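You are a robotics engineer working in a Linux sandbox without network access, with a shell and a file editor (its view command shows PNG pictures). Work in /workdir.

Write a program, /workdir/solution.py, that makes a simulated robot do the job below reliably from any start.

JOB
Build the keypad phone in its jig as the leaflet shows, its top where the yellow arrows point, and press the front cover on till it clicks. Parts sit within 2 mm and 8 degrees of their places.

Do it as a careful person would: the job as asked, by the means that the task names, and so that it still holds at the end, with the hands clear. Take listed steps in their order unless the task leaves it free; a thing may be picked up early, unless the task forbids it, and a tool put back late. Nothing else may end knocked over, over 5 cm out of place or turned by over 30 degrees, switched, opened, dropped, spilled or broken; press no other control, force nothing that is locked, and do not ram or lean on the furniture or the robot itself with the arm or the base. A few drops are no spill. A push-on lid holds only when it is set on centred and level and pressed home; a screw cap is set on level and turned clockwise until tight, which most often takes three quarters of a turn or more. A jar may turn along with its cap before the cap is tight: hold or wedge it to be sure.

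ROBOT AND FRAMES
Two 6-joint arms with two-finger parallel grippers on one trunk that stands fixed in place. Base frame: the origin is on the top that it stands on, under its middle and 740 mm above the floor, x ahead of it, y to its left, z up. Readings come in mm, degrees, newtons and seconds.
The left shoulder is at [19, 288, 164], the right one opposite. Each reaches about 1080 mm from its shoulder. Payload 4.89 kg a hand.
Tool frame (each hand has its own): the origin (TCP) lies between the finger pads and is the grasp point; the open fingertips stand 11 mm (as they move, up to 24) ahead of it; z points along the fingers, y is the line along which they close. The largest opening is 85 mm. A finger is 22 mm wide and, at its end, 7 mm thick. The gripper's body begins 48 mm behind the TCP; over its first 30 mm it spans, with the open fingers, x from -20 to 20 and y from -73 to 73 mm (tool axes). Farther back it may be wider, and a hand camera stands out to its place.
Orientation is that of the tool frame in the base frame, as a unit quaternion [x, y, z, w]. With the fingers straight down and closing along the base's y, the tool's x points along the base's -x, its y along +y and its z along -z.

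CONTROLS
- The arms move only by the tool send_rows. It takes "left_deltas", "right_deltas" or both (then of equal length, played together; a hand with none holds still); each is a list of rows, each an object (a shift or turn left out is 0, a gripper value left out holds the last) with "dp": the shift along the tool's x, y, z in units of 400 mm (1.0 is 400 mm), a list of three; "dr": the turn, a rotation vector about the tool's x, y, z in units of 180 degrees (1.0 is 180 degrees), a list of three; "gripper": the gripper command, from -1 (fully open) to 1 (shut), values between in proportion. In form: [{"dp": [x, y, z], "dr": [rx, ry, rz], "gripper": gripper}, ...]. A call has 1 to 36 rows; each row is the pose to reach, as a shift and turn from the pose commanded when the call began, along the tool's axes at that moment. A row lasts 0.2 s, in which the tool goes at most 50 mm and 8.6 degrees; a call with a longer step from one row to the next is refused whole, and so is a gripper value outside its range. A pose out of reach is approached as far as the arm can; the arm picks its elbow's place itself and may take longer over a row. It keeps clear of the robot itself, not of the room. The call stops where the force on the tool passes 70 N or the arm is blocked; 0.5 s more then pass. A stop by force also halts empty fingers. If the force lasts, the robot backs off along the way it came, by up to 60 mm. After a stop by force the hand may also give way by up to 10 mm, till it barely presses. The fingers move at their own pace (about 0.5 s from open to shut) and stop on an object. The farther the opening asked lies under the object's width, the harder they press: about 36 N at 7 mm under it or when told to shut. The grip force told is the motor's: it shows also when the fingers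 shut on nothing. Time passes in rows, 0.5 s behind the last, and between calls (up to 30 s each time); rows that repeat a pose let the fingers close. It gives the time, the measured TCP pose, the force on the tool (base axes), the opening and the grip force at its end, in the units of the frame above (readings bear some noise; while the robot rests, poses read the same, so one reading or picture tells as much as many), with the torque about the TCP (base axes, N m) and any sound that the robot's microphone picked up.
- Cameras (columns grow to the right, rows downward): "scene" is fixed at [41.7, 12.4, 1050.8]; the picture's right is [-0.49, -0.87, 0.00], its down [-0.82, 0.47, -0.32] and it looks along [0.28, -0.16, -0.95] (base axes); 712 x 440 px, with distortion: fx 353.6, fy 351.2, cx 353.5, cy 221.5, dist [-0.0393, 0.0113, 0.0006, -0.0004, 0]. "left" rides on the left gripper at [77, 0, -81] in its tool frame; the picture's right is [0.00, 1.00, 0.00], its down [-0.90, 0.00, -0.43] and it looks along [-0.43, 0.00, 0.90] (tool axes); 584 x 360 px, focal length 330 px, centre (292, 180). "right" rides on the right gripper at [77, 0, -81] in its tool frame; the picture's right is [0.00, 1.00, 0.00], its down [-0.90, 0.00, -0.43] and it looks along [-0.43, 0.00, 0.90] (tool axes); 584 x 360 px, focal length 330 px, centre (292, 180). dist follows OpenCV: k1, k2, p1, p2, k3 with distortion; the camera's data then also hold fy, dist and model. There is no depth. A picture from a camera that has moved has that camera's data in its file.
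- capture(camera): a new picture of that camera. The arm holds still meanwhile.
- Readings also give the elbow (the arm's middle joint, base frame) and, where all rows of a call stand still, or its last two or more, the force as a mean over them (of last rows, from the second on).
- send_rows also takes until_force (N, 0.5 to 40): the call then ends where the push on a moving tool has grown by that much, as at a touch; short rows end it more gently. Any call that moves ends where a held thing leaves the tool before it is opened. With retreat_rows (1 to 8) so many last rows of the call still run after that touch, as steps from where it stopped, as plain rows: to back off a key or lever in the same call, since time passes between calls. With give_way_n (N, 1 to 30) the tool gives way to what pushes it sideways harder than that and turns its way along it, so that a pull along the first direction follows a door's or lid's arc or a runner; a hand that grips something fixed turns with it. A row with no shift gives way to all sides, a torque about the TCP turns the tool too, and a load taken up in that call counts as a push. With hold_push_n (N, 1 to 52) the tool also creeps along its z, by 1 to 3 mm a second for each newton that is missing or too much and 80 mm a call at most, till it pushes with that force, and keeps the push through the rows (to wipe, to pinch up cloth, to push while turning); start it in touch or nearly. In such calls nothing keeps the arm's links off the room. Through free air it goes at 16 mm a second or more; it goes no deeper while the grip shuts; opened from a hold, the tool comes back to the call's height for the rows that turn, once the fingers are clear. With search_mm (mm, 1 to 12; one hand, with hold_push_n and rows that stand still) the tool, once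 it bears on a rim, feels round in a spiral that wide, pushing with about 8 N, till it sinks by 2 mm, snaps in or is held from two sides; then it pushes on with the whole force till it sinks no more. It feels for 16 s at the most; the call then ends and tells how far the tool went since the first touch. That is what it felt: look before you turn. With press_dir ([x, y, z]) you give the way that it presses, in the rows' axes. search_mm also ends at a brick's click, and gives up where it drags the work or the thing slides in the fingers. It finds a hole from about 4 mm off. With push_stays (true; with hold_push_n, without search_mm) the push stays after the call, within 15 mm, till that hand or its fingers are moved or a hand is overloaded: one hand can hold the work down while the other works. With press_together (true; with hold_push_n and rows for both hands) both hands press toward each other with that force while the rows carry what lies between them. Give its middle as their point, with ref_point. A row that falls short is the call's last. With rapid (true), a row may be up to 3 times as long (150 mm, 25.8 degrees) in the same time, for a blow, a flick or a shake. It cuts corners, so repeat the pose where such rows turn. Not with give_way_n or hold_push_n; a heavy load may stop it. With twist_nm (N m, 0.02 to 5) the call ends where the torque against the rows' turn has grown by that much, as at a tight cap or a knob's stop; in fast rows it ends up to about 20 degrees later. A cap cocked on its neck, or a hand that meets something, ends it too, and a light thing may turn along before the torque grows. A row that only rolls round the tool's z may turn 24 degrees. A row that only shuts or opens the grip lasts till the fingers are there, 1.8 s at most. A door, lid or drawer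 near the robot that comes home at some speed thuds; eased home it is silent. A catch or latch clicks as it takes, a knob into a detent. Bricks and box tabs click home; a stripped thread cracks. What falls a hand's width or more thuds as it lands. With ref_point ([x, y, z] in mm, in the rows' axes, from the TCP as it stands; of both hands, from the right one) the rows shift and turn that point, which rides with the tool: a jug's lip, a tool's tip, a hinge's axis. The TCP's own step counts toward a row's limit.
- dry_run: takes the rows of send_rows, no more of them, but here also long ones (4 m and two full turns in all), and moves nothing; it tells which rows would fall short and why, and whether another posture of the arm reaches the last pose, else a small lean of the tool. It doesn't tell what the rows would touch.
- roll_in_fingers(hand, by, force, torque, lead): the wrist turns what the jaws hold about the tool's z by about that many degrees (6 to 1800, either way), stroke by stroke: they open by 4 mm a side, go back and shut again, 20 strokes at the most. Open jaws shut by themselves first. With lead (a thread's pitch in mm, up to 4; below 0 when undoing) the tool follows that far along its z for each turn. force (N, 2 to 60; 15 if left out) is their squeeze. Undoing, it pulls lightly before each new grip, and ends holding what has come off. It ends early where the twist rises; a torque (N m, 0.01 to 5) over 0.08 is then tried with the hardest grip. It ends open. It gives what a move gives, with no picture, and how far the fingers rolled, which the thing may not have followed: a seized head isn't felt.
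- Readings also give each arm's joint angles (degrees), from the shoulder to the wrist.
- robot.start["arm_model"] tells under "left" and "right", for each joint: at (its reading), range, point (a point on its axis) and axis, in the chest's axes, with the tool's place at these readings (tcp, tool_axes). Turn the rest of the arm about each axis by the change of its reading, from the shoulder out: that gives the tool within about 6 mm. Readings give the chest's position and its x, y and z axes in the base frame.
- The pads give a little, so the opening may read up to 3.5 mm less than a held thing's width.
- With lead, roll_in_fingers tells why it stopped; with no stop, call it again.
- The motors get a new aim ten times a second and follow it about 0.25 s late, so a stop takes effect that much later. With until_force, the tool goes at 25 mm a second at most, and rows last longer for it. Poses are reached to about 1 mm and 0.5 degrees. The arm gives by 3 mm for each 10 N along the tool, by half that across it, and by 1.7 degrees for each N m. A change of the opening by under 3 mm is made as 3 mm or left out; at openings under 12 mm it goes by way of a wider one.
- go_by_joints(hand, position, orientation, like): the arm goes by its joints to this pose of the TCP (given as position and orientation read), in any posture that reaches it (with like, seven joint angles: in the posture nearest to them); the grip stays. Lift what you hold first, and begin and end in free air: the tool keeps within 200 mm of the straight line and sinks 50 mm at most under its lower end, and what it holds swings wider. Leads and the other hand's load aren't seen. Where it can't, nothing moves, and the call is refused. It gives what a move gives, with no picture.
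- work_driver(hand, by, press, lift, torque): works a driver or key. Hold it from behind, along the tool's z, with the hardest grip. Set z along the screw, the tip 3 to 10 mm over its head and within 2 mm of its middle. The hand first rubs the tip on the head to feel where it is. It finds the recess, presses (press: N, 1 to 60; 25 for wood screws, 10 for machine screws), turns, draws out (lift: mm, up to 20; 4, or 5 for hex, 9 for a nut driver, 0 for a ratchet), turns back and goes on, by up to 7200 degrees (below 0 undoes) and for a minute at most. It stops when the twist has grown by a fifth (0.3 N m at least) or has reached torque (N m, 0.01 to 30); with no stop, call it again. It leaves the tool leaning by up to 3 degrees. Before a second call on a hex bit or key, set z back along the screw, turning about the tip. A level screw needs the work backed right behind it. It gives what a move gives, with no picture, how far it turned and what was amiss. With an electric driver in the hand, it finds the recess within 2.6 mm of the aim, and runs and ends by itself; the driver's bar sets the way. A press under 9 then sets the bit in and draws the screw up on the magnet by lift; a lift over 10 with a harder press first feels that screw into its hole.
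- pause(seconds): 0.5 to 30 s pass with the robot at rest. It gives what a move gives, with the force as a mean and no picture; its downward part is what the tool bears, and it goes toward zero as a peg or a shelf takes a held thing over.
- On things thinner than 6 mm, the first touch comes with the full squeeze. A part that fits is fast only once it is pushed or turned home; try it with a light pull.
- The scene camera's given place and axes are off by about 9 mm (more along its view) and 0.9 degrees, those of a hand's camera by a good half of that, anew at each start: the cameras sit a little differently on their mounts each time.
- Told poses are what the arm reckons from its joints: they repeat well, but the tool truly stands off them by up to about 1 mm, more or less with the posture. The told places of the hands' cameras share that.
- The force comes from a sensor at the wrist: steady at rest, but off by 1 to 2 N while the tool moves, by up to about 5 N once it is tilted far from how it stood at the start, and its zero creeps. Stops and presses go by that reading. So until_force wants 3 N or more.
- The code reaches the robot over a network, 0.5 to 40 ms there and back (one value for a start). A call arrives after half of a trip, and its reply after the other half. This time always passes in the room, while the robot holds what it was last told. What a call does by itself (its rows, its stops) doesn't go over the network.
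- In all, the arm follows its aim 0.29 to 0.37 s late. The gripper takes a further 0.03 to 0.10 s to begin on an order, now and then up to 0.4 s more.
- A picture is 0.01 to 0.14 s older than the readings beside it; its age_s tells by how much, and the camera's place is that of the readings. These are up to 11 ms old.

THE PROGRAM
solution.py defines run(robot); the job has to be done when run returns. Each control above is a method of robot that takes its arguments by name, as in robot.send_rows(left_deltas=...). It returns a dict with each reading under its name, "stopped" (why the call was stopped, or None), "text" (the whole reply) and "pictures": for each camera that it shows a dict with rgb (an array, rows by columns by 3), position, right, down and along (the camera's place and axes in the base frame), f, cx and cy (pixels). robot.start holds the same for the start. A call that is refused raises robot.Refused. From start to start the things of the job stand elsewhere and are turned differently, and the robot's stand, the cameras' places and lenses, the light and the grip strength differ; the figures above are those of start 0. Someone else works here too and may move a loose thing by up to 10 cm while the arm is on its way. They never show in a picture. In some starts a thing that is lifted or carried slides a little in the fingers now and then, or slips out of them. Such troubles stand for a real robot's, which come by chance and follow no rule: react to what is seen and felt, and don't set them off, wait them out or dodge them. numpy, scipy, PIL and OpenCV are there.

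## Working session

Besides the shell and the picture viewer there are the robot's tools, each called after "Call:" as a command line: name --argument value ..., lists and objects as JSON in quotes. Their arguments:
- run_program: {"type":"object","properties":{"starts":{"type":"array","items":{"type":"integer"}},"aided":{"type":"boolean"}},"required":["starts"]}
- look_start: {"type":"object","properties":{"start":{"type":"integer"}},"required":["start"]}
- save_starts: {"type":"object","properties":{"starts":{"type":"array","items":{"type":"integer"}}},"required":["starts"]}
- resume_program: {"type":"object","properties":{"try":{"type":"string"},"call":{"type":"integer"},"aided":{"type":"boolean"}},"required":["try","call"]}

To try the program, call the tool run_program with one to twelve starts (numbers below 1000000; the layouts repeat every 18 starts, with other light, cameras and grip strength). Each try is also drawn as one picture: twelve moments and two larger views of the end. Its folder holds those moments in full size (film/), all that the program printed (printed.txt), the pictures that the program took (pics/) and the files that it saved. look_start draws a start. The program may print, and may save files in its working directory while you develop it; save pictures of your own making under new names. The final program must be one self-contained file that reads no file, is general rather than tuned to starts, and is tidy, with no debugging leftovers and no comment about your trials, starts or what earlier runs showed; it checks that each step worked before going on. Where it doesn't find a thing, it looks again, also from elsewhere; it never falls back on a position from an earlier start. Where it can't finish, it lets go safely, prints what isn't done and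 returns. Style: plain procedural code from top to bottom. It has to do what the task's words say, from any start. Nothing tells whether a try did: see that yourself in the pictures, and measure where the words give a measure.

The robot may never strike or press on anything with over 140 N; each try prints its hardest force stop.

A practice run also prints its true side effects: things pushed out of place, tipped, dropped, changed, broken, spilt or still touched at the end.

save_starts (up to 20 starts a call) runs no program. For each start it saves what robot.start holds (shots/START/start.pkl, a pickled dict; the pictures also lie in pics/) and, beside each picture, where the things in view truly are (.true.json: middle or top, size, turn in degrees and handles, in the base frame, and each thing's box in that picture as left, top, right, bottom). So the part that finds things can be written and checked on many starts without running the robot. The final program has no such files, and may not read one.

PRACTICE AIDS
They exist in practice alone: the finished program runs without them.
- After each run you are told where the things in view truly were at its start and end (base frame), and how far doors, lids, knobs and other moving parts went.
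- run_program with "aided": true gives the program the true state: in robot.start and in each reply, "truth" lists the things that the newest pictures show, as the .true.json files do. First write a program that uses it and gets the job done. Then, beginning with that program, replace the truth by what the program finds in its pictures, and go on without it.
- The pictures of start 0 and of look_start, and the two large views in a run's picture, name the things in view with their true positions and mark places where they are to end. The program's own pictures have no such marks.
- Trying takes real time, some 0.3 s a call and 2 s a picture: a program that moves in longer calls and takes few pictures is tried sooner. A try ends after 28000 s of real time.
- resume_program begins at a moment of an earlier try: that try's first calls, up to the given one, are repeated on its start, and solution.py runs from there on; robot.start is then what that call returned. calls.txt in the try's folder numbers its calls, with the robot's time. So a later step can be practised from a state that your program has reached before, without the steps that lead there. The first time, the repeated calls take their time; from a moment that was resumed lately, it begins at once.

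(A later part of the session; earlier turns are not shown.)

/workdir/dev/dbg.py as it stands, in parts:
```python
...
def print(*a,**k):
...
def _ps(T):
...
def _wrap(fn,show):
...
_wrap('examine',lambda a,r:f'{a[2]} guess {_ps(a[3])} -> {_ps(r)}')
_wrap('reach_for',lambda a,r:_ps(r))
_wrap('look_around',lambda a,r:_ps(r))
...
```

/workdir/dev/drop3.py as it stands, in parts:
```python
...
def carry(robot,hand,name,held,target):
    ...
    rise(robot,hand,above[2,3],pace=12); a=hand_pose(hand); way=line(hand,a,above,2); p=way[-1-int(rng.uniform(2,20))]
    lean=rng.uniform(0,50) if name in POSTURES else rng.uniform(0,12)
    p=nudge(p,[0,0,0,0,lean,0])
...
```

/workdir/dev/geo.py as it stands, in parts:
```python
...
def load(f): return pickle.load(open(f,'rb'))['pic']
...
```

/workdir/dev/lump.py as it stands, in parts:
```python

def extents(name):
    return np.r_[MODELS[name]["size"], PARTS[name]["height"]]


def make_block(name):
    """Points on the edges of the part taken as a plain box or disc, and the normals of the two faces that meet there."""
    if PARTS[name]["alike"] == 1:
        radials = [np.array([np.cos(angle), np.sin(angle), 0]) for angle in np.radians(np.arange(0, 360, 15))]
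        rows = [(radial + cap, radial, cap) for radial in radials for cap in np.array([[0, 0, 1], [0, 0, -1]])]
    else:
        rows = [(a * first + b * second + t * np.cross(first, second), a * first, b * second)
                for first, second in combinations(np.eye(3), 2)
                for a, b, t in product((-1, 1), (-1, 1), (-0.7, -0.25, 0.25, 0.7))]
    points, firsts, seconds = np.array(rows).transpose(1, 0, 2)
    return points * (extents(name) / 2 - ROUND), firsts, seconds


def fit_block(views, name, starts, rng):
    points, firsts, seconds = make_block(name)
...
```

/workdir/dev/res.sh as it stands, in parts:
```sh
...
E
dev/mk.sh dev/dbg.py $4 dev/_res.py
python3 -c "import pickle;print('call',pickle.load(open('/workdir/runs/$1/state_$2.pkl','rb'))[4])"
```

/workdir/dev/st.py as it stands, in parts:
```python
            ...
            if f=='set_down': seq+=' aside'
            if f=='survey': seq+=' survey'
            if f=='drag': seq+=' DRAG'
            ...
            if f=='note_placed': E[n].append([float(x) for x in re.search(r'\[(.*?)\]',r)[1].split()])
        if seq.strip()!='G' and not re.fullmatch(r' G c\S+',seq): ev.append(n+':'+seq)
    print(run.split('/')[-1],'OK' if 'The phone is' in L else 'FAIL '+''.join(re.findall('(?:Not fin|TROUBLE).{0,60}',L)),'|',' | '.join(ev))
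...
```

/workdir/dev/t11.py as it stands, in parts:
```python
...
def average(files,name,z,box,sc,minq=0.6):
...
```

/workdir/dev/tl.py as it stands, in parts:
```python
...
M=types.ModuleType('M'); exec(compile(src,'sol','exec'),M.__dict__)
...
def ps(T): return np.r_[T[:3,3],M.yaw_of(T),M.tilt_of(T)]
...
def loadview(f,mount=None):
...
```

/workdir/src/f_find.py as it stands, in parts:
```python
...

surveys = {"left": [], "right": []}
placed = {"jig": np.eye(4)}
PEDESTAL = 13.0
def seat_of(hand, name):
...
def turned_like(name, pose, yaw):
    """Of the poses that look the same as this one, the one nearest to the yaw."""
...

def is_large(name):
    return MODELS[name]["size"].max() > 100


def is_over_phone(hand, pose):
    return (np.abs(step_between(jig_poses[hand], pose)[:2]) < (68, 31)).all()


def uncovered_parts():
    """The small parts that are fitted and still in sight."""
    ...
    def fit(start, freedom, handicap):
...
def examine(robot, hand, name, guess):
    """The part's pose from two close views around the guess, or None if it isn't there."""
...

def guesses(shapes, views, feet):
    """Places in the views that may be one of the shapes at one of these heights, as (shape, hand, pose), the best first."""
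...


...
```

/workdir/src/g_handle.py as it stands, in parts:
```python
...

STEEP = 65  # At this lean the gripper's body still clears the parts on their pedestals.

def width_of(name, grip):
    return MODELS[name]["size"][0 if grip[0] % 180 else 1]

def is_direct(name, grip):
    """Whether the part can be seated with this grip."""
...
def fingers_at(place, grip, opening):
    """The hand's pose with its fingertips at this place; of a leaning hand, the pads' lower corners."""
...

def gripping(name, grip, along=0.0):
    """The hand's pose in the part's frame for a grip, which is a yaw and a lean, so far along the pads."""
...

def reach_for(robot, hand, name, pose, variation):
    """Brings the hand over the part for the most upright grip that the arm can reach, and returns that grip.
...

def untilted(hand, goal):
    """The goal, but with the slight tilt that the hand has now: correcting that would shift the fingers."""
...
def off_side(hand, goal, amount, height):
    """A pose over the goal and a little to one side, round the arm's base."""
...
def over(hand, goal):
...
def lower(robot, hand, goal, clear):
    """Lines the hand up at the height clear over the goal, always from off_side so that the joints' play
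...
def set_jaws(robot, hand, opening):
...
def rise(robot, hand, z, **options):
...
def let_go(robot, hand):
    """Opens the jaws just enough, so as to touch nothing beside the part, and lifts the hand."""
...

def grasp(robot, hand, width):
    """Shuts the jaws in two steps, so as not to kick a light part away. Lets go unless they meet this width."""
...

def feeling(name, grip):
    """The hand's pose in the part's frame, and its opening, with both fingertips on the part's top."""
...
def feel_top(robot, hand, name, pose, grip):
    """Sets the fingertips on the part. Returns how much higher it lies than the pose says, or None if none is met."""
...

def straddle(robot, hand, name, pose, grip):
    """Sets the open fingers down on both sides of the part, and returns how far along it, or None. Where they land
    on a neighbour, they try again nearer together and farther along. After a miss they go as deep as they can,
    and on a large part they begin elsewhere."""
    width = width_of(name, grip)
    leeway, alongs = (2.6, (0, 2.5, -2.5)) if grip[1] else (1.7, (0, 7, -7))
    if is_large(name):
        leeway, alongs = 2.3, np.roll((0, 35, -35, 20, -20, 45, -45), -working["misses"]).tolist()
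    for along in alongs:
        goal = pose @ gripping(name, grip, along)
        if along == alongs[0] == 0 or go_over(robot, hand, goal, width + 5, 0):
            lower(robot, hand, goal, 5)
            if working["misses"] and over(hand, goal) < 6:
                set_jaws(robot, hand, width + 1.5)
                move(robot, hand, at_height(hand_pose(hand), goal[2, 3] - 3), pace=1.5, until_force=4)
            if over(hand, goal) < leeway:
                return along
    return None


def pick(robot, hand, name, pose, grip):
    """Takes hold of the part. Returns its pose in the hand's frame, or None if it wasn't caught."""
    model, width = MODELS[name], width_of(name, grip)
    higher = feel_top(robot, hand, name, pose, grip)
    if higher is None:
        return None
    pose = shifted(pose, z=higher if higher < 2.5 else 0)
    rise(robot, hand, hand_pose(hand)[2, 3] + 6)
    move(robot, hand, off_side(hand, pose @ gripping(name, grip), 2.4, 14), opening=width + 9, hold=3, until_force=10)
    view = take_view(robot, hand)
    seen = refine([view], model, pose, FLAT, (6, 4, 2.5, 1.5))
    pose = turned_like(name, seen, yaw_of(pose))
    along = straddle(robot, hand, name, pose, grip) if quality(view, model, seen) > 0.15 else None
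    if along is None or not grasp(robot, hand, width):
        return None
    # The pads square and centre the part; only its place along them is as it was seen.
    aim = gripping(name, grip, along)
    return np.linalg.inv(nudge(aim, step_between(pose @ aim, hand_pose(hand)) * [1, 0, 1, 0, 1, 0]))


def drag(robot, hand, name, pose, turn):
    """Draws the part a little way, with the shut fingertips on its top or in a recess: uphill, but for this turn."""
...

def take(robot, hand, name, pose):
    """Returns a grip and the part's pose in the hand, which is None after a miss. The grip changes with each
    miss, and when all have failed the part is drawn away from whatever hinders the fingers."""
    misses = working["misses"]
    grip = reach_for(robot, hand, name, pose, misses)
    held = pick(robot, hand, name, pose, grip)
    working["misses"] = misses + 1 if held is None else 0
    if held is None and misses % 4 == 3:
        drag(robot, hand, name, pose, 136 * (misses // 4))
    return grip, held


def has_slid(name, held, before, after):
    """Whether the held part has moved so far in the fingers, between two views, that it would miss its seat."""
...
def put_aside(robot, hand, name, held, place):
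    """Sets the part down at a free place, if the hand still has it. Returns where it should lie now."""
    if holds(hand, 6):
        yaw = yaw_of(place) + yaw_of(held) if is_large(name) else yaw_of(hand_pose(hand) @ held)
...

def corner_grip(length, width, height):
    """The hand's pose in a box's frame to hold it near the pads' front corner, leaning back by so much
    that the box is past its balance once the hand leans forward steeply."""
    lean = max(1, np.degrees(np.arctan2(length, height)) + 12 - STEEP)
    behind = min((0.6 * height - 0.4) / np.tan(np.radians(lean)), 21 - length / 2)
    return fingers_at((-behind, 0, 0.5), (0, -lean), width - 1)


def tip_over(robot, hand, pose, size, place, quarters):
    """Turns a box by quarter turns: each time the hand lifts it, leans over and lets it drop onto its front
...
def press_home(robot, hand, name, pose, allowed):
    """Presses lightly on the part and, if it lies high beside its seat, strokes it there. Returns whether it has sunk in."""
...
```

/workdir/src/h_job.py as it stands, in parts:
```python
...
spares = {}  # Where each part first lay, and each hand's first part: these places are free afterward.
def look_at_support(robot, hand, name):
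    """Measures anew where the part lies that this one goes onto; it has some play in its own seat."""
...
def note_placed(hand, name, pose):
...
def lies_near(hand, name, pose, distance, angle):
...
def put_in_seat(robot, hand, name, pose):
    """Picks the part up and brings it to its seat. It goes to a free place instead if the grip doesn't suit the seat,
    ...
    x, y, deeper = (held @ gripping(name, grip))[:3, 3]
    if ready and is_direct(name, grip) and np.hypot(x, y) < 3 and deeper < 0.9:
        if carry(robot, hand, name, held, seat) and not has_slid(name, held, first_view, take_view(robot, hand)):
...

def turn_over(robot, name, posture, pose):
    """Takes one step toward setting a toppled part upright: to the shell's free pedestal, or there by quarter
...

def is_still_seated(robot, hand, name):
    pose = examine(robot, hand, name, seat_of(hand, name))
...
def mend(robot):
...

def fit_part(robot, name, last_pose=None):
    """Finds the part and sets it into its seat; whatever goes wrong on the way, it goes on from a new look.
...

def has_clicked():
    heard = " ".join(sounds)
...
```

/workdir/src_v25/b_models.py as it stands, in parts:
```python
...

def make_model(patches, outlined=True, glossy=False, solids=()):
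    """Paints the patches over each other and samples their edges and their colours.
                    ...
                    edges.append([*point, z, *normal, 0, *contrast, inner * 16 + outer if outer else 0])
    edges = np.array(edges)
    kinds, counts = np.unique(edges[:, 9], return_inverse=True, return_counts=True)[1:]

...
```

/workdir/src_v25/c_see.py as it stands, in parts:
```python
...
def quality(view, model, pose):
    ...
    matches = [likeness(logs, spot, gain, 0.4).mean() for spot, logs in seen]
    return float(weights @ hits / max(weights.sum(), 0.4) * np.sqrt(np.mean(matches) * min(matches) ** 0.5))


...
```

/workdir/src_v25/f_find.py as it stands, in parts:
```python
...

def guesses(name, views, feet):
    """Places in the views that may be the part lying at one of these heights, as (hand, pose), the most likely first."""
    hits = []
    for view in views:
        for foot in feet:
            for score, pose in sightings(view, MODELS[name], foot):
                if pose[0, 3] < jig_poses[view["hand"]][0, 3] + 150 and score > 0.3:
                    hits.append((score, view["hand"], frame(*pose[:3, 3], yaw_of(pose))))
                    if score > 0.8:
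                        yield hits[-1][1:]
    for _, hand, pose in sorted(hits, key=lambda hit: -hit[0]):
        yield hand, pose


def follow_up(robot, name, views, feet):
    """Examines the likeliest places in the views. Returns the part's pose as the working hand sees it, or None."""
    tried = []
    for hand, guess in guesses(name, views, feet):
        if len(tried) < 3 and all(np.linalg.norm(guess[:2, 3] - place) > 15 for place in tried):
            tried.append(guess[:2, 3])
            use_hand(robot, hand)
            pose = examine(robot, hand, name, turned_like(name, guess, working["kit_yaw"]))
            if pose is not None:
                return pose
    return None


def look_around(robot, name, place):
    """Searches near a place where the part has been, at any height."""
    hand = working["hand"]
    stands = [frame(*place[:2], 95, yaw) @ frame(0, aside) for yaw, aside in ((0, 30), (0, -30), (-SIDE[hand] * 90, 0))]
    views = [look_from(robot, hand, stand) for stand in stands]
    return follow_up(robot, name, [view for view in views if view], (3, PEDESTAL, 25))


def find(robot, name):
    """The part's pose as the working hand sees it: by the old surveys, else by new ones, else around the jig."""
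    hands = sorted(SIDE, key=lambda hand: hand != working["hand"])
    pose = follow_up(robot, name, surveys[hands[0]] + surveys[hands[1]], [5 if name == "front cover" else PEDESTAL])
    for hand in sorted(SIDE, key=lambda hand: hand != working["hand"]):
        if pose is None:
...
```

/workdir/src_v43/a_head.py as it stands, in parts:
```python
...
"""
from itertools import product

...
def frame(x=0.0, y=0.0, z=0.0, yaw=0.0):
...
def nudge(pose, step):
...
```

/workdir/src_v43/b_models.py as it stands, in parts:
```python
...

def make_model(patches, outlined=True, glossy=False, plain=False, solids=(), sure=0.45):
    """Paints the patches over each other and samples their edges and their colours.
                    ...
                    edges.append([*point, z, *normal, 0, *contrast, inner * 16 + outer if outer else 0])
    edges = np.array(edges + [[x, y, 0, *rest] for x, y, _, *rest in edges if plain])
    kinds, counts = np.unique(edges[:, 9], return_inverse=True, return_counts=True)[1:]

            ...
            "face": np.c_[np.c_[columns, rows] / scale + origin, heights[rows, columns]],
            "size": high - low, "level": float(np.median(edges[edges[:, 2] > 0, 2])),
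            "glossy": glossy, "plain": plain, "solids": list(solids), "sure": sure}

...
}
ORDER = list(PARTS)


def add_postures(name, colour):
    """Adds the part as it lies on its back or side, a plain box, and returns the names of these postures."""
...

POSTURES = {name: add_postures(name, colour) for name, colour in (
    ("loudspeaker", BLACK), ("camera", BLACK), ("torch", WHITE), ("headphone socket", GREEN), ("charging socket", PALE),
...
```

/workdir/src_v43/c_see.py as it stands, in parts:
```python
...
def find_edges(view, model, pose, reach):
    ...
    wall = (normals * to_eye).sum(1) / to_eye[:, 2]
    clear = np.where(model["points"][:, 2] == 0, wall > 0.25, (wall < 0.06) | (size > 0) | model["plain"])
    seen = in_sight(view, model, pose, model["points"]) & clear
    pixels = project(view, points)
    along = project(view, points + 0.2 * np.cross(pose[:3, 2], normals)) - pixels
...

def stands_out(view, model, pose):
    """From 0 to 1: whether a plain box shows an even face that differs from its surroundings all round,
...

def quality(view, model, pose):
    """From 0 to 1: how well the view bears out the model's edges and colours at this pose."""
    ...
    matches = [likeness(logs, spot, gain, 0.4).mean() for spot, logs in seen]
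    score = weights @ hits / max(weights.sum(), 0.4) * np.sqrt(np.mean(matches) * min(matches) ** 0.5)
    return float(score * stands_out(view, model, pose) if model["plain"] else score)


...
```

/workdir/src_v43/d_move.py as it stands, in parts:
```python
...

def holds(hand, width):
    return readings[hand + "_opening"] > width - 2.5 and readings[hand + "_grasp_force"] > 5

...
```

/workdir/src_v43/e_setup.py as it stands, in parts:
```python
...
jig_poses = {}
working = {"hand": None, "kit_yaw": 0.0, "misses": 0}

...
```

View /tmp/a.png

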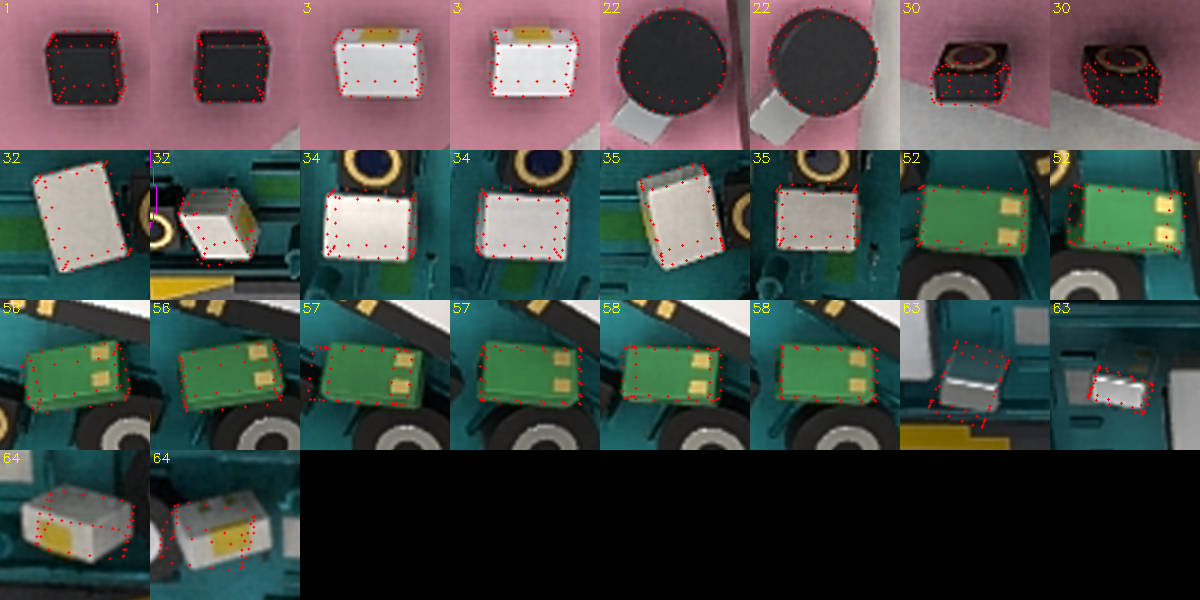

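```bash
cd /workdir && cp -r src src_v44 && python3 - <<'E'
import re
def sub(f,a,b,n=1):
    s=open(f).read(); assert s.count(a)>=1,(f,a); assert n==0 or s.count(a)==n,(f,a,s.count(a)); open(f,'w').write(s.replace(a,b))
def cut(f,a,b,new=''):
    s=open(f).read(); i=s.index(a); j=s.index(b,i) if b else len(s); open(f,'w').write(s[:i]+new+s[j:])
A,B,C,D,E_,F,G,H=['src/'+x for x in('a_head.py','b_models.py','c_see.py','d_move.py','e_setup.py','f_find.py','g_handle.py','h_job.py')]
sub(A,'from itertools import product','from itertools import combinations, product')
# ---- models
sub(B,'glossy=False, plain=False, solids','glossy=False, solids')
sub(B,'    edges = np.array(edges + [[x, y, 0, *rest] for x, y, _, *rest in edges if plain])\n','    edges = np.array(edges)\n')
sub(B,'''"size": high - low, "level": float(np.median(edges[edges[:, 2] > 0, 2])),
            "glossy": glossy, "plain": plain, "solids"''','''"outline": patches[0][0], "size": high - low, "level": float(np.median(edges[:, 2])),
            "glossy": glossy, "solids"''')
cut(B,'def add_postures',None,'''def extents(name):
    return np.r_[MODELS[name]["size"], PARTS[name]["height"]]


def add_posture(name, up):
    """Adds the toppled part, with this axis of its own upright, as a box whose longer side lies along y."""
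    posture, height = f"{name} on its {'back' if up == 2 else f'side {up}'}", extents(name)[up]
    alike = 1 if up == 2 and PARTS[name]["alike"] == 1 else 180
    MODELS[posture] = {"size": np.sort(np.delete(extents(name), up))}
    PARTS[posture] = {**PARTS[name], **part(None, (), height, 0 if up == 2 else 90, min(height - 1, 7), alike=alike)}
    PARTS[posture].update(rests_on=PARTS[name]["rests_on"], seat=PARTS[name]["seat"])
    return posture


POSTURES = {name: [add_posture(name, up) for up in range(3)] for name in ORDER if extents(name).max() < 70}


''')
cut(B,'def add_posture','POSTURES =','''def add_posture(name, up):
    """Adds the toppled part, with this axis of its own upright, as a box whose longer side lies along y."""
    posture, height = f"{name} on its {('front', 'side', 'back')[up]}", extents(name)[up]
    MODELS[posture] = {"size": np.sort(np.delete(extents(name), up))}
    PARTS[posture] = {**PARTS[name], "height": height, "grip_yaw": 0 if up == 2 else 90, "depth": min(height - 1, 7),
                      "grip_at": (0, 0), "feel_at": (0, 0), "alike": 1 if up == 2 and is_round(name) else 180}
    return posture


''')
sub(B,'def extents(name):','''def is_large(name):
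    return MODELS[name]["size"].max() > 100


def is_round(name):
    return PARTS[name]["alike"] == 1


def extents(name):''')
sub(B,'if extents(name).max() < 70}','if not is_large(name)}')
cut(F,'def is_large','def is_over_phone')
# ---- seeing
sub(C,'''    clear = np.where(model["points"][:, 2] == 0, wall > 0.25, (wall < 0.06) | (size > 0) | model["plain"])
    seen = in_sight(view, model, pose, model["points"]) & clear
''','''    seen = in_sight(view, model, pose, model["points"]) & ((wall < 0.06) | (size > 0))
''')
cut(C,'def stands_out','def quality')
sub(C,'''    score = weights @ hits / max(weights.sum(), 0.4) * np.sqrt(np.mean(matches) * min(matches) ** 0.5)
    return float(score * stands_out(view, model, pose) if model["plain"] else score)
''','''    return float(weights @ hits / max(weights.sum(), 0.4) * np.sqrt(np.mean(matches) * min(matches) ** 0.5))
''')
s=open(C).read().rstrip('\n')+'''


def colour_match(logs, name):
    """How well each pixel matches any of the part's colours, lit or in shade."""
    return np.max([likeness(logs, spot, -0.2, 0.7) for spot in MODELS[name]["spots"]], axis=0).astype(np.float32)


def block_edges(name):
    """Points on the edges of the part taken as a plain block about its middle, and the normals of the two faces at each."""
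    if is_round(name):
        radials = [frame(yaw=angle)[:3, 0] for angle in range(0, 360, 15)]
        rows = [(radial + cap, radial, cap) for radial in radials for cap in np.array([[0, 0, 1], [0, 0, -1]])]
    else:
        rows = [(a * first + b * second + t * np.cross(first, second), a * first, b * second)
                for first, second in combinations(np.eye(3), 2)
                for a, b, t in product((-1, 1), (-1, 1), (-0.7, -0.25, 0.25, 0.7))]
    points, firsts, seconds = np.array(rows).transpose(1, 0, 2)
    return points * (extents(name) / 2 - BEVEL), firsts, seconds


def rate_blocks(view, name, centres, axes, reach):
    """For many poses of the part as a block: how well the view shows its edges, within reach, and its colours."""
    def look(image, places):
        return sample(image, project(view, centres[:, None] + places @ axes.transpose(0, 2, 1)))

    points, firsts, seconds = block_edges(name)
    to_eye = np.einsum("nji,nj->ni", axes, camera_of(view)[:3, 3] - centres)
    first, second = to_eye @ firsts.T, to_eye @ seconds.T
    across = (firsts * second[..., None] - seconds * first[..., None]) * reach / (np.hypot(first, second)[..., None] + 1e-6)
    jump = ((look(view["logs"], points + across) - look(view["logs"], points - across)) ** 2).sum(2)
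    edges = np.where(look(view["free"], points), jump / (jump + 0.15 ** 2), 0.3)
    body = look(view["match"], np.vstack([points[::4] * 0.8, points[1::4] * 0.4])).mean(1)
    return np.average(edges, axis=1, weights=np.maximum(first, second) > 0) * body ** 0.25


def fit_block(views, name, middle):
    """The part as a block that lies any way up near this middle, as (quality, pose about the block's middle).
    Many level poses are tried, and the best of them are varied ever more finely."""
    random, spread = np.random.default_rng(0), 2 + 0.1 * extents(name).max()
    for view in views:
        view["logs"] = log_colour(cv2.GaussianBlur(view["rgb"], (0, 0), 0.7))
        view["match"] = colour_match(view["logs"], name)

    def rate(centres, turns, reach):
        axes = turns.as_matrix()
        tilt = np.degrees(np.arccos(np.abs(axes[:, 2]).max(1).clip(0, 1)))
        doubt = 0.08 * tilt / (tilt + 10) + (np.linalg.norm(centres - middle, axis=1) / (5 * spread)) ** 4
        return np.mean([rate_blocks(view, name, centres, axes, reach) for view in views], axis=0) / (1 + doubt)

    centres = random.normal(middle, spread, (9600, 3))
    yaws = Rotation.from_rotvec(np.outer(random.uniform(0, 2 * np.pi, 9600), [0, 0, 1]))
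    turns = yaws * Rotation.create_group("O")[np.arange(9600) % 24]
    marks = rate(centres, turns, 1.3)
    for count, step, reach in np.repeat([[200, 2, 1.2], [80, 1.2, 0.9], [30, 0.7, 0.6], [12, 0.4, 0.45]], 4, axis=0):
        parents = np.repeat(np.argsort(-marks)[:int(count)], 16)
        changes = random.normal(0, step, (len(parents), 6)) * (np.arange(len(parents)) % 16 / 15)[:, None]
        centres = centres[parents] + changes[:, :3]
        turns = turns[parents] * Rotation.from_rotvec(changes[:, 3:] * 2 / extents(name)[:2].mean())
        marks = rate(centres, turns, reach).reshape(-1, 16)
        marks = (marks * (marks == marks.max(1, keepdims=True))).ravel()
    best = int(marks.argmax())
    return marks[best], nudge(frame(*centres[best]), [0, 0, 0, *turns[best].as_rotvec(degrees=True)])


def change_between(before, after, name):
    """For each pixel of a view: how surely it has taken on the part's colours since a view from the same pose."""
    corners = np.c_[footprint(after, 10), np.full(4, 10)]
    mapping = cv2.getPerspectiveTransform(*[project(view, corners).astype(np.float32) for view in (before, after)])
    old, new = (log_colour(cv2.GaussianBlur(view["rgb"], (0, 0), 1)) for view in (before, after))
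    old = cv2.warpPerspective(old, mapping, new.shape[1::-1], borderMode=cv2.BORDER_REPLICATE)
    old += np.median(new - old, axis=(0, 1))
    box = np.ones((3, 3), np.uint8)
    change = np.linalg.norm(new - new.clip(cv2.erode(old, box), cv2.dilate(old, box)), axis=2)
    return (change / 0.1 - 0.4).clip(0, 1) * (0.2 + 0.8 * colour_match(new, name)) * after["free"]


'''
open(C,'w').write(s)
# ---- setup
s=open(E_).read().rstrip('\n')+'''


def overview(robot, hand):
    """Views of the jig and of this hand's way to it; None where the arm can't get."""
    jig, side = jig_poses[hand], -SIDE[hand]
    return [look_from(robot, hand, frame(jig[0, 3] - 40, jig[1, 3] + side * y, 150, side * 90)) for y in (-50, 30, 110, 190)]


'''
open(E_,'w').write(s)
# ---- finding
sub(F,'surveys = {"left": [], "right": []}\n','surveys, overviews = {"left": [], "right": []}, {"left": [], "right": []}\n')
cut(F,'def guesses',None,'''def guesses(name, views, feet):
    """Places in the views where the part may lie at one of these heights, as (hand, pose), the best first."""
    hits = []
    for view, foot in product(views, feet):
        for score, pose in sightings(view, MODELS[name], foot):
            if pose[0, 3] < jig_poses[view["hand"]][0, 3] + 120 and score > 0.3:
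                hits.append((score, view["hand"], frame(*pose[:3, 3], yaw_of(pose))))
                if score > 0.8:
                    yield hits[-1][1:]
    for hit in sorted(hits, key=lambda hit: -hit[0]):
        yield hit[1:]


def follow_up(robot, name, views, feet):
    """Examines the likeliest places in the views. Returns the part's name and pose as the working hand sees it, or None."""
    tried = []
    for hand, guess in guesses(name, views, feet):
        if len(tried) < 3 and all(np.linalg.norm(guess[:2, 3] - place) > 15 for place in tried):
            tried.append(guess[:2, 3])
            use_hand(robot, hand)
            pose = examine(robot, hand, name, turned_like(name, guess, working["kit_yaw"]))
            if pose is not None:
                return name, pose
    return None


def look_around(robot, name, place):
    """Searches near a place, at any height."""
    hand = working["hand"]
    stands = [frame(*place[:2], 95, yaw) @ frame(0, aside) for yaw, aside in ((0, 30), (0, -30), (-SIDE[hand] * 90, 0))]
    views = [look_from(robot, hand, stand) for stand in stands]
    return follow_up(robot, name, [view for view in views if view], (3, PEDESTAL, 25))


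def examine_toppled(robot, hand, name, middle):
    """The part as it lies any way up near this middle, from close views all round: (quality, posture, pose)."""
    views = []
    for back, yaw in product((0, 40), (-90, 0, 90, 180, -45, 45, 135, -135)):
        view = len(views) < 4 and look_from(robot, hand, frame(*middle[:2], max(middle[2] + 50, 68), yaw) @ frame(20 - back, 30))
        views += [view] if view else []
    if len(views) < 2:
        return 0.0, None, None
    score, pose = fit_block(views, name, middle)
    axes = pose[:3, :3].T
    up = 2 if abs(axes[2, 2]) > 0.7 else np.abs(axes[:, 2]).argmax()
    across = max(np.delete(range(3), up), key=lambda axis: extents(name)[axis])
    z = axes[up] * np.sign(axes[up, 2])
    if is_round(name) and up != 2:
        axes[across] = np.cross([0, 0, 1], axes[2]) / np.linalg.norm(axes[2, :2])
        z = np.cross(axes[2], axes[across])
    pose[:3, :3] = np.c_[np.cross(axes[across], z), axes[across], z]
    return score, POSTURES[name][up], pose @ frame(z=-extents(name)[up] / 2)


def changed_places(robot, hand, name):
    """Up to three places, the likeliest first, where the part may have come to lie since the hand's last overview."""
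    xs, ys, zs = np.arange(-220, 110, 1.5), np.arange(-130, 400, 1.5) * -SIDE[hand], np.arange(3, 38, 3.0)
    grid = np.stack(np.meshgrid(xs, ys, zs, indexing="ij"), axis=-1) + jig_poses[hand][:3, 3]
    votes, voters = np.zeros(grid.shape[:3]), np.full(grid.shape[:3], 0.5)
    for before, after in zip(overviews[hand], overview(robot, hand)):
        if before and after:
            pixels = project(after, grid).reshape(len(xs), -1, 2)
            change = cv2.GaussianBlur(change_between(before, after, name), (0, 0), 0.4 * extents(name)[:2].min())
            votes += sample(change, pixels).reshape(votes.shape)
            voters += sample(after["free"], pixels, cv2.INTER_NEAREST).reshape(votes.shape)
    votes, places = votes / voters, []
    while len(places) < 3 and votes.max() > 0.05:
        places.append(grid.reshape(-1, 3)[votes.argmax()])
        votes[np.linalg.norm((grid - places[-1])[..., :2], axis=-1) < 8 + 0.6 * extents(name).max()] = 0
    return places


def look_where_changed(robot, name, least):
    """Searches the places that have changed, for the part upright or else toppled with at least this quality."""
    hand = working["hand"]
    places = changed_places(robot, hand, name)
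    for place in places:
        pose = examine(robot, hand, name, frame(*place - (0, 0, PARTS[name]["height"] / 2), working["kit_yaw"]))
        if pose is not None:
            return name, pose
    fits = [examine_toppled(robot, hand, name, place) for place in places if name in POSTURES]
    score, posture, pose = max(fits, key=lambda fit: fit[0], default=(0.0, None, None))
    return (posture, pose) if score > least else None


def find(robot, name, last_pose=None):
    """The part's shape (its name or a posture) and pose as the working hand sees it. It is sought near its last pose,
    in the old surveys, in new ones, where things have changed and around the jig; then all over again, content
    with a less clear sight of it."""
    hands, foot = sorted(SIDE, key=lambda hand: hand != working["hand"]), 5 if name == "front cover" else PEDESTAL
    for least in (0.55, 0.47, 0.4):
        found = last_pose is not None and look_around(robot, name, last_pose[:3, 3])
        if last_pose is None:
            found = follow_up(robot, name, surveys[hands[0]] + surveys[hands[1]], [foot])
        for hand in hands:
            if not found:
                use_hand(robot, hand)
                surveys[hand] = survey(robot, hand, -SIDE[hand])
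                found = follow_up(robot, name, surveys[hand], (3, PEDESTAL))
            if not found and last_pose is not None and hand == hands[0]:
                found = look_where_changed(robot, name, least)
        for ahead in (0, -110, 70):
            found = found or look_around(robot, name, jig_poses[working["hand"]][:3, 3] + (ahead, 0, 0))
        if found:
            return found
        MODELS[name]["sure"] *= 0.87
        use_hand(robot, hands[0])
    raise Trouble(f"the {name} was not found")


''')
# ---- handling
sub(G,'STEEP = 65  #','STEEP = 70  #')
sub(G,'''[0 if grip[0] % 180 else 1]''','''[1 - round(grip[0] / 90) % 2]''')
cut(G,'def reach_for','def untilted','''def relief():
    """The heights of the jig and of what is fitted in it, in cells of half a millimetre about its middle."""
    layers = [(np.eye(4), rect(0, 0, 180, 113, 8, None)), (np.eye(4), rect(0, 0, 136, 62, BLOCK_TOP + 1, None))]
    for name in ORDER:
        if name in placed:
            layers.append((placed[name], (MODELS[name]["outline"], PARTS[name]["height"])))
            layers += [(placed[name], patch) for patch in SHELL_INSIDE if name == "rear shell"]
    heights = np.zeros((400, 400), np.float32)
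    for pose, (outline, z, *_) in layers:
        corners = transform(pose, np.c_[outline, np.full(len(outline), z)])
        cv2.fillPoly(heights, [np.round(2 * corners[:, :2] + 200).astype(np.int32)], corners[0, 2])
    return heights


def hindrance(hand, name, pose, grip, heights):
    """For places along the pads: how far above their goal the jig and what is in it would stop the fingers."""
    width, alongs = width_of(name, grip), (0, 2.5, -2.5) if grip[1] else (0, 7, -7)
    skin = [(x, 0) for x in range(-11, 12, 2)] + list(product((-11, 11), (1, 2, 4, 7)))
    skin = [(x, side * (width / 2 + y), z - tip_length(width - 1)) for x, z in skin for y in (1, 4, 7, 9.5) for side in (-1, 1)]
    stops = {}
    for along in alongs:
        points = transform(np.linalg.inv(jig_poses[hand]) @ pose @ gripping(name, grip, along), skin)
        tops = sample(heights, 2 * points[None, :, :2] + 200, cv2.INTER_NEAREST)[0]
        stops[along] = max((tops - points[:, 2]).max(), 0.5)
    return stops


def reach_for(robot, hand, name, pose):
    """Brings the hand over the part for the best grip that the arm can reach, and returns that grip. A good grip is
    upright, square to the part, unhindered and unlike those that have missed. Leaning pads fit into narrower gaps."""
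    heights, missed = relief(), [] if is_large(name) else working["missed"]

    def cost(grip):
        yaw, lean = grip
        skew = 0 if is_round(name) else abs(wrap(yaw, 90))
        repeats = sum(np.exp(-(wrap(yaw - old[0], 180) / 40) ** 2 - ((lean - old[1]) / 30) ** 2) for old in missed)
        stop = 0 if is_large(name) else min(hindrance(hand, name, pose, grip, heights).values())
        return (20 * near_leaflet(pose @ gripping(name, grip), width_of(name, grip) + 9) + stop + 2 * repeats
                + (lean / 60) ** 2 + 0.02 * skew + 0.03 * (not is_direct(name, (yaw, 0))))

    turns = range(0, 360, 30 if is_round(name) else 90)
    grips = [(PARTS[name]["grip_yaw"] + turn, lean) for lean in (0, 15, -15, 30, -30, 45, 60) for turn in turns]
    if not is_round(name) and not is_large(name):
        grips += [(yaw + skew, lean) for yaw, lean in grips if abs(lean) in (30, 45) for skew in (20, -20)]
    grips = sorted((grip for grip in grips if width_of(name, grip) < 70), key=cost)
    for margin, grip in product((8, 3, 0), grips):
        if go_over(robot, hand, pose @ gripping(name, grip), feeling(name, grip)[1], margin):
            return grip
    raise Trouble(f"the {name} is out of reach")


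''')
sub(B,'ORDER = list(PARTS)\n','''ORDER = list(PARTS)
SHELL_INSIDE = [rect(0, 0, 121, 49, 3.4, None)] + [
    disc(x, side * y, 5, 9.5, None) for x, y in ((-30.5, 22), (53, 19)) for side in (-1, 1)]  # Its ribs' level, and its pins.
''')
cut(G,'def grasp','def feeling','''def grasp(robot, hand, width, leeway=2.0):
    """Shuts the jaws in two steps, so as not to kick a light part away. Lets go unless they meet this width."""
    set_jaws(robot, hand, width + 1.5)
    caught = abs(set_jaws(robot, hand, width - 5) - width) < leeway and holds(hand) and not readings["stopped"]
    if not caught:
        let_go(robot, hand)
    return caught


''')
cut(G,'def straddle','def drag','''def straddle(robot, hand, name, pose, grip):
    """Sets the open fingers down on both sides of the part, and returns how far along it, or None. Where they land
    on a neighbour, they try again nearer together and farther along. After a miss they go as deep as they can and
    make do with less, and on a large part they begin elsewhere."""
    width, misses = width_of(name, grip), len(working["missed"])
    stops = hindrance(hand, name, pose, grip, relief())
    alongs, leeway = sorted(stops, key=stops.get), depth_of(name, grip) - (1.0 if misses else 2.0)
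    if is_large(name):
        alongs, leeway = np.roll((0, 35, -35, 20, -20, 45, -45), -misses).tolist(), 2.3
    for along in alongs:
        goal = pose @ gripping(name, grip, along)
        if (along == alongs[0] == 0 and not is_over_phone(hand, pose)) or go_over(robot, hand, goal, width + 4.5, 0):
            lower(robot, hand, goal, max(5, depth_of(name, grip) + 1))
            if misses and over(hand, goal) < depth_of(name, grip) + 1.5:
                set_jaws(robot, hand, width + 1.5)
                move(robot, hand, at_height(hand_pose(hand), goal[2, 3] - 3), pace=1.5, until_force=4)
            if over(hand, goal) < max(leeway, 1.7):
                return along
    return None


def pick(robot, hand, name, pose, grip):
    """Takes hold of the part. Returns its pose in the hand's frame, or None if it wasn't caught."""
    model, width = MODELS[name], width_of(name, grip)
    higher = feel_top(robot, hand, name, pose, grip)
    if higher is None:
        return None
    pose = shifted(pose, z=higher if higher < 2.5 else 0)
    rise(robot, hand, hand_pose(hand)[2, 3] + 6)
    move(robot, hand, off_side(hand, pose @ gripping(name, grip), 2.4, 14), opening=width + 9, hold=3, until_force=10)
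    if name in ORDER:
        view = take_view(robot, hand)
        seen = refine([view], model, pose, FLAT, (6, 4, 2.5, 1.5))
        if quality(view, model, seen) > 0.15:
            pose = turned_like(name, seen, yaw_of(pose))
        elif not working["missed"]:
            return None
    along = straddle(robot, hand, name, pose, grip)
    awkward = not is_large(name) and (name not in ORDER or working["missed"] or is_over_phone(hand, pose))
    if along is None or not grasp(robot, hand, width, 4.0 if awkward else 2.0):
        return None
    # The pads square and centre the part; only its place along them is as it was seen.
    aim = gripping(name, grip, along)
    return np.linalg.inv(nudge(aim, step_between(pose @ aim, hand_pose(hand)) * [1, 0, 1, 0, 1, 0]))


''')
cut(G,'def gripping','def relief','''def depth_of(name, grip):
    """How far below the part's top the fingertips go."""
    part = PARTS[name]
    return part["depth"] if is_direct(name, grip) else max(min(part["height"] - 0.5, 4.5), part["depth"])


def gripping(name, grip, along=0.0):
    """The hand's pose in the part's frame for a grip, which is a yaw and a lean, so far along the pads."""
    at = PARTS[name]["grip_at"] if is_direct(name, grip) else (0, 0)
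    place = transform(frame(*at, PARTS[name]["height"] - depth_of(name, grip), grip[0]), [along, 0, 0])
    return fingers_at(place, grip, width_of(name, grip) - 1)


''')
cut(G,'def take(','def has_slid','''def take(robot, hand, name, pose):
    """Returns a grip and the part's pose in the hand, which is None after a miss. After every fourth miss
    the part is drawn away from whatever hinders the fingers."""
    grip = reach_for(robot, hand, name, pose)
    held = pick(robot, hand, name, pose, grip)
    working["missed"] = working["missed"] + [grip] if held is None else []
    rounds, rest = divmod(len(working["missed"]), 4)
    if rounds and not rest:
        drag(robot, hand, name, pose, 136 * (rounds - 1))
    return grip, held


''')
cut(G,'def corner_grip','def tip_over','''def corner_grip(length, width, height):
    """The hand's pose in a box's frame to hold it near the pads' front corner, leaning back by so much that the
    box is past its balance once the hand leans forward steeply; a thin box then falls right over."""
    lean = 33 if length > 4.5 * height else max(1, np.degrees(np.arctan2(length, height)) + 12 - STEEP)
    behind = min((0.6 * height - 0.4) / np.tan(np.radians(lean)), 21 - length / 2)
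    return fingers_at((-behind, 0, 0.5), (0, -lean), width - 1)


''')
sub(D,'''def holds(hand, width):
    return readings[hand + "_opening"] > width - 2.5 and''','''def holds(hand, width=4.0):
    return readings[hand + "_opening"] > width - 2.5 and''')
for f in (D,G,H): sub(f,'holds(hand, 6)','holds(hand)',0)
sub(E_,'"misses": 0}','"missed": []}')
# ---- job
sub(H,'''    if ready and is_direct(name, grip) and np.hypot(x, y) < 3 and deeper < 0.9:''','''    if ready and is_direct(name, grip) and holds(hand, width_of(name, grip) + 1) and np.hypot(x, y) < 3 and deeper < 0.9:''')
cut(H,'def turn_over','def is_still_seated','''def turn_over(robot, posture, pose):
    """Takes one step toward setting a toppled part upright: to the shell's free pedestal, or there by quarter
    turns. Returns where it should lie now."""
    hand, bench = working["hand"], spares["rear shell"]
    bench_hand = "right" if bench[1, 3] > jig_poses[hand][1, 3] else "left"
    if np.linalg.norm((pose - bench)[:2, 3]) > 12 or tilt_of(pose) > 20:
        _, held = take(robot, hand, posture, pose)
        if held is None:
            return pose
        pose = put_aside(robot, hand, posture, held, bench)
    elif hand == bench_hand:
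        pose = turned_like(posture, frame(*pose[:3, 3], yaw_of(pose)), -SIDE[hand] * 70)
        higher, size = feel_top(robot, hand, posture, pose, (0, 0)), extents(posture)
        if higher is not None:
            pose = shifted(pose, z=higher)
            quarters = 2 if posture.endswith("back") and size[0] < 4.5 * size[2] else 1
            tip_over(robot, hand, pose, size, (*bench[:2, 3], pose[2, 3]), quarters)
            pose = at_height(bench, pose[2, 3])
    use_hand(robot, bench_hand)
    return pose


''')
cut(H,'def fit_part','def has_clicked','''def look_again(robot, name, shape, guess):
    """The part's shape and pose, sought first where it should be; toppled, too, if that is how it last lay."""
    hand = working["hand"]
    pose = examine(robot, hand, name, guess)
    if pose is not None:
        return name, pose
    if shape != name:
        score, shape, pose = examine_toppled(robot, hand, name, transform(guess, [0, 0, PARTS[shape]["height"] / 2]))
        if score > 0.55:
            return shape, pose
    return find(robot, name, guess)


def fit_part(robot, name, last_pose=None):
    """Finds the part and sets it into its seat; whatever goes wrong on the way, it goes on from a new look.
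    Returns whether it has stirred among the fitted parts."""
    look_at_support(robot, working["hand"], name)
    hand = working["hand"]
    shape, pose = find(robot, name, last_pose)
    if last_pose is None:
        spares[name] = pose
        spares.setdefault(working["hand"], pose)
        if PARTS[shape]["alike"] == 360:
            working["kit_yaw"] = yaw_of(pose)
    strokes, stirred, working["missed"] = 0, False, []
    allowed = 0.5  # How much higher than reckoned it may feel; this grows as trying again changes nothing.
    for attempt in range(40):
        if hand != working["hand"] or not attempt:
            overviews[working["hand"]] = overview(robot, working["hand"])
        if hand != working["hand"] or strokes:
            hand = working["hand"]
            look_at_support(robot, hand, name)
        if is_over_phone(hand, pose):
            stirred = True
        elif stirred and is_large(name):
            stirred = False
            mend(robot)
        if shape != name:
            guess, sunk = turn_over(robot, shape, pose), False
        elif lies_near(hand, name, pose, 5, 20) and strokes < 2:
            guess, sunk = seat_of(hand, name), press_home(robot, hand, name, pose, allowed)
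            strokes, allowed = strokes + 1, allowed + 0.05
        else:
            guess, in_seat = put_in_seat(robot, hand, name, pose)
            sunk = in_seat and press_home(robot, hand, name, guess, allowed)
            strokes = 0
        shape, pose = look_again(robot, name, shape, guess)
        if sunk and shape == name and hand == working["hand"] and lies_near(hand, name, pose, 1.9, 9):
            note_placed(hand, name, pose)
            return stirred
    raise Trouble(f"the {name} could not be seated")


''')
E
grep -n 'misses"\]\|plain\|identify' src/*.py; grep -n 'alike"\] == 1' src/*.py; grep -h 'opening' runs/040_start56/log.txt | head -2; grep -n "def move" -A22 src/d_move.py | head -5
```

```text
src/c_see.py:226:    """Points on the edges of the part taken as a plain block about its middle, and the normals of the two faces at each."""
src/b_models.py:161:    return PARTS[name]["alike"] == 1
[133 v33] pick <-0.01 0.00 -19.35 | 0.0 t0.2> opening 53.9 f 16.3  TRUE [256.0, 26.0, 19.0] 2 t0 z[13.0, 24.0]
[139 v36] has_slid False (0.00, 0.98) opening 53.9 at <320.63 -98.26 39.35 | -1.5 t0.4> TRUE [320.0, -98.0, 45.0] -1 t1 z[39.0, 51.0] 
61:def move(robot, hand, *goals, pace=45.0, opening=None, hold=0, **options):
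62-    """Moves through the goals in straight lines. Returns False if the move was stopped."""
63-    poses = [hand_pose(hand)]
64-    for goal in goals:
65-        poses += line(hand, poses[-1], goal, pace)
```

```bash
cd /workdir && sed -i 's/holds(hand, width_of(name, grip) + 1) and np.hypot/holds(hand, width_of(name, grip) + 0.5) and np.hypot/' src/h_job.py && python3 - <<'E'
s=open('dev/dbg.py').read()
s=s.replace("_wrap('reach_for'","_wrap('examine_toppled',lambda a,r:f'{a[3]} -> {_ps(r)}')\n_wrap('overview',lambda a,r:sum(v is not None for v in r))\n_wrap('changed_places',lambda a,r:f'{np.round(r).tolist()}')\n_wrap('reach_for'",1)
open('dev/dbg.py','w').write(s)
s=open('dev/drop3.py').read()
s=s.replace("if name in POSTURES else","if extents(name).max()<30 or 'strip' in name else")
open('dev/drop3.py','w').write(s)
s=open('dev/st.py').read()
s=s.replace("            if f=='survey'","            if f=='examine_toppled': seq+=' T'+''.join(re.findall(r'-> \\((\\S+),.* on its (\\w)',r)[0]) if 'on its' in r else ' Tnone'\n            if f=='changed_places': seq+=' CHG'\n            if f=='survey'")
s=s.replace("ev.append(n+':'+seq)","ev.append(n+':'+re.sub(r'( unseen)+',lambda m:' u%d'%(len(m[0])//7),seq))")
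open('dev/st.py','w').write(s)
E
dev/mk.sh dev/dbg.py dev/drop3.py; python3 -m pyflakes solution.py 2>&1 | head; cd dev; python3 - <<'E'
from tl import *
m,j,p,w,n,first,sol=pickle.load(open('/workdir/runs/044_start55/state_torch.pkl','rb'))
M.jig_poses.update(j); M.placed.update(p); H=M.relief(); print(np.unique(H.round(1)))
del M.placed['camera']; H=M.relief()
pose=M.frame(341,-56,23.4,30); t=time.time()
for g in [(90,0),(180,0),(90,45),(180,45),(110,45),(70,45),(200,45),(160,45)]: print(g,{k:round(float(v),1) for k,v in M.hindrance('right','camera',pose,g,H).items()})
print(time.time()-t)
cases=pickle.load(open('lumps.pkl','rb'))
for i in (0,5,55,65,66,67,69,75,80):
    (name,c,tilt,z,hand),fs=cases[i]; views=[loadview(f) for f in fs]; it=iter(views+[None]*20)
    M.look_from=lambda *a:next(it); t=time.time()
    s,po,T=M.examine_toppled(None,hand,name,np.array(c)+[1,-2,3]); print(i,c,tilt,z,'%.2f'%s,po,ps(T),'%.1fs'%(time.time()-t),np.linalg.det(T[:3,:3]).round(2))
E
```

```text
1584 solution.py
python3.13: No module named pyflakes
[ 0.   8.  23.  25.4 26.8 28.6 31.5]
(90, 0) {0: 3.7, 7: 3.7, -7: 3.7}
(180, 0) {0: 4.5, 7: 4.5, -7: 4.5}
(90, 45) {0: 4.5, 2.5: 4.5, -2.5: 4.5}
(180, 45) {0: 1.7, 2.5: 4.5, -2.5: 1.3}
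(110, 45) {0: 4.5, 2.5: 4.5, -2.5: 4.5}
(70, 45) {0: 4.5, 2.5: 4.5, -2.5: 4.5}
(200, 45) {0: 4.5, 2.5: 4.5, -2.5: 4.5}
(160, 45) {0: 1.7, 2.5: 1.3, -2.5: 4.5}
0.0037317276000976562
0 (372.0, 71.0, 8.0) 180 (5.0, 10.0) 0.75 torch on its back [371.24  70.79   4.56 -24.69   0.59] 1.2s 1.0
5 (246.0, 36.0, 18.0) 90 (13.0, 22.0) 0.78 torch on its front [244.39  35.27  12.58  67.81   0.67] 0.9s 1.0
55 (365.0, -146.0, 10.0) 180 (8.0, 12.0) 0.81 earpiece on its back [ 364.9  -146.64    9.44 -146.03    0.42] 1.2s 1.0
65 (364.0, -35.0, 30.0) 90 (24.0, 37.0) 0.74 torch on its front [362.21 -35.7   26.1   94.7   25.78] 1.2s 1.0
66 (296.0, -37.0, 10.0) 173 (5.0, 15.0) 0.80 battery on its back [296.07 -37.49   6.82  92.65   7.72] 0.6s 1.0
67 (219.0, 77.0, 9.0) 92 (-1.0, 19.0) 0.72 loudspeaker on its side [218.65  76.2   -0.22  -7.85   0.22] 0.6s 1.0
69 (344.0, 44.0, 11.0) 180 (8.0, 13.0) 0.80 loudspeaker on its back [344.07  43.16   7.1  -42.66   0.08] 1.1s 1.0
75 (355.0, 128.0, 5.0) 90 (0.0, 9.0) 0.79 torch on its front [354.91 127.08  -0.23 173.41   0.03] 1.2s 1.0
80 (312.0, -22.0, 3.0) 180 (0.0, 5.0) 0.89 battery on its back [313.32 -21.98   1.64  84.28   0.13] 0.6s 1.0
```

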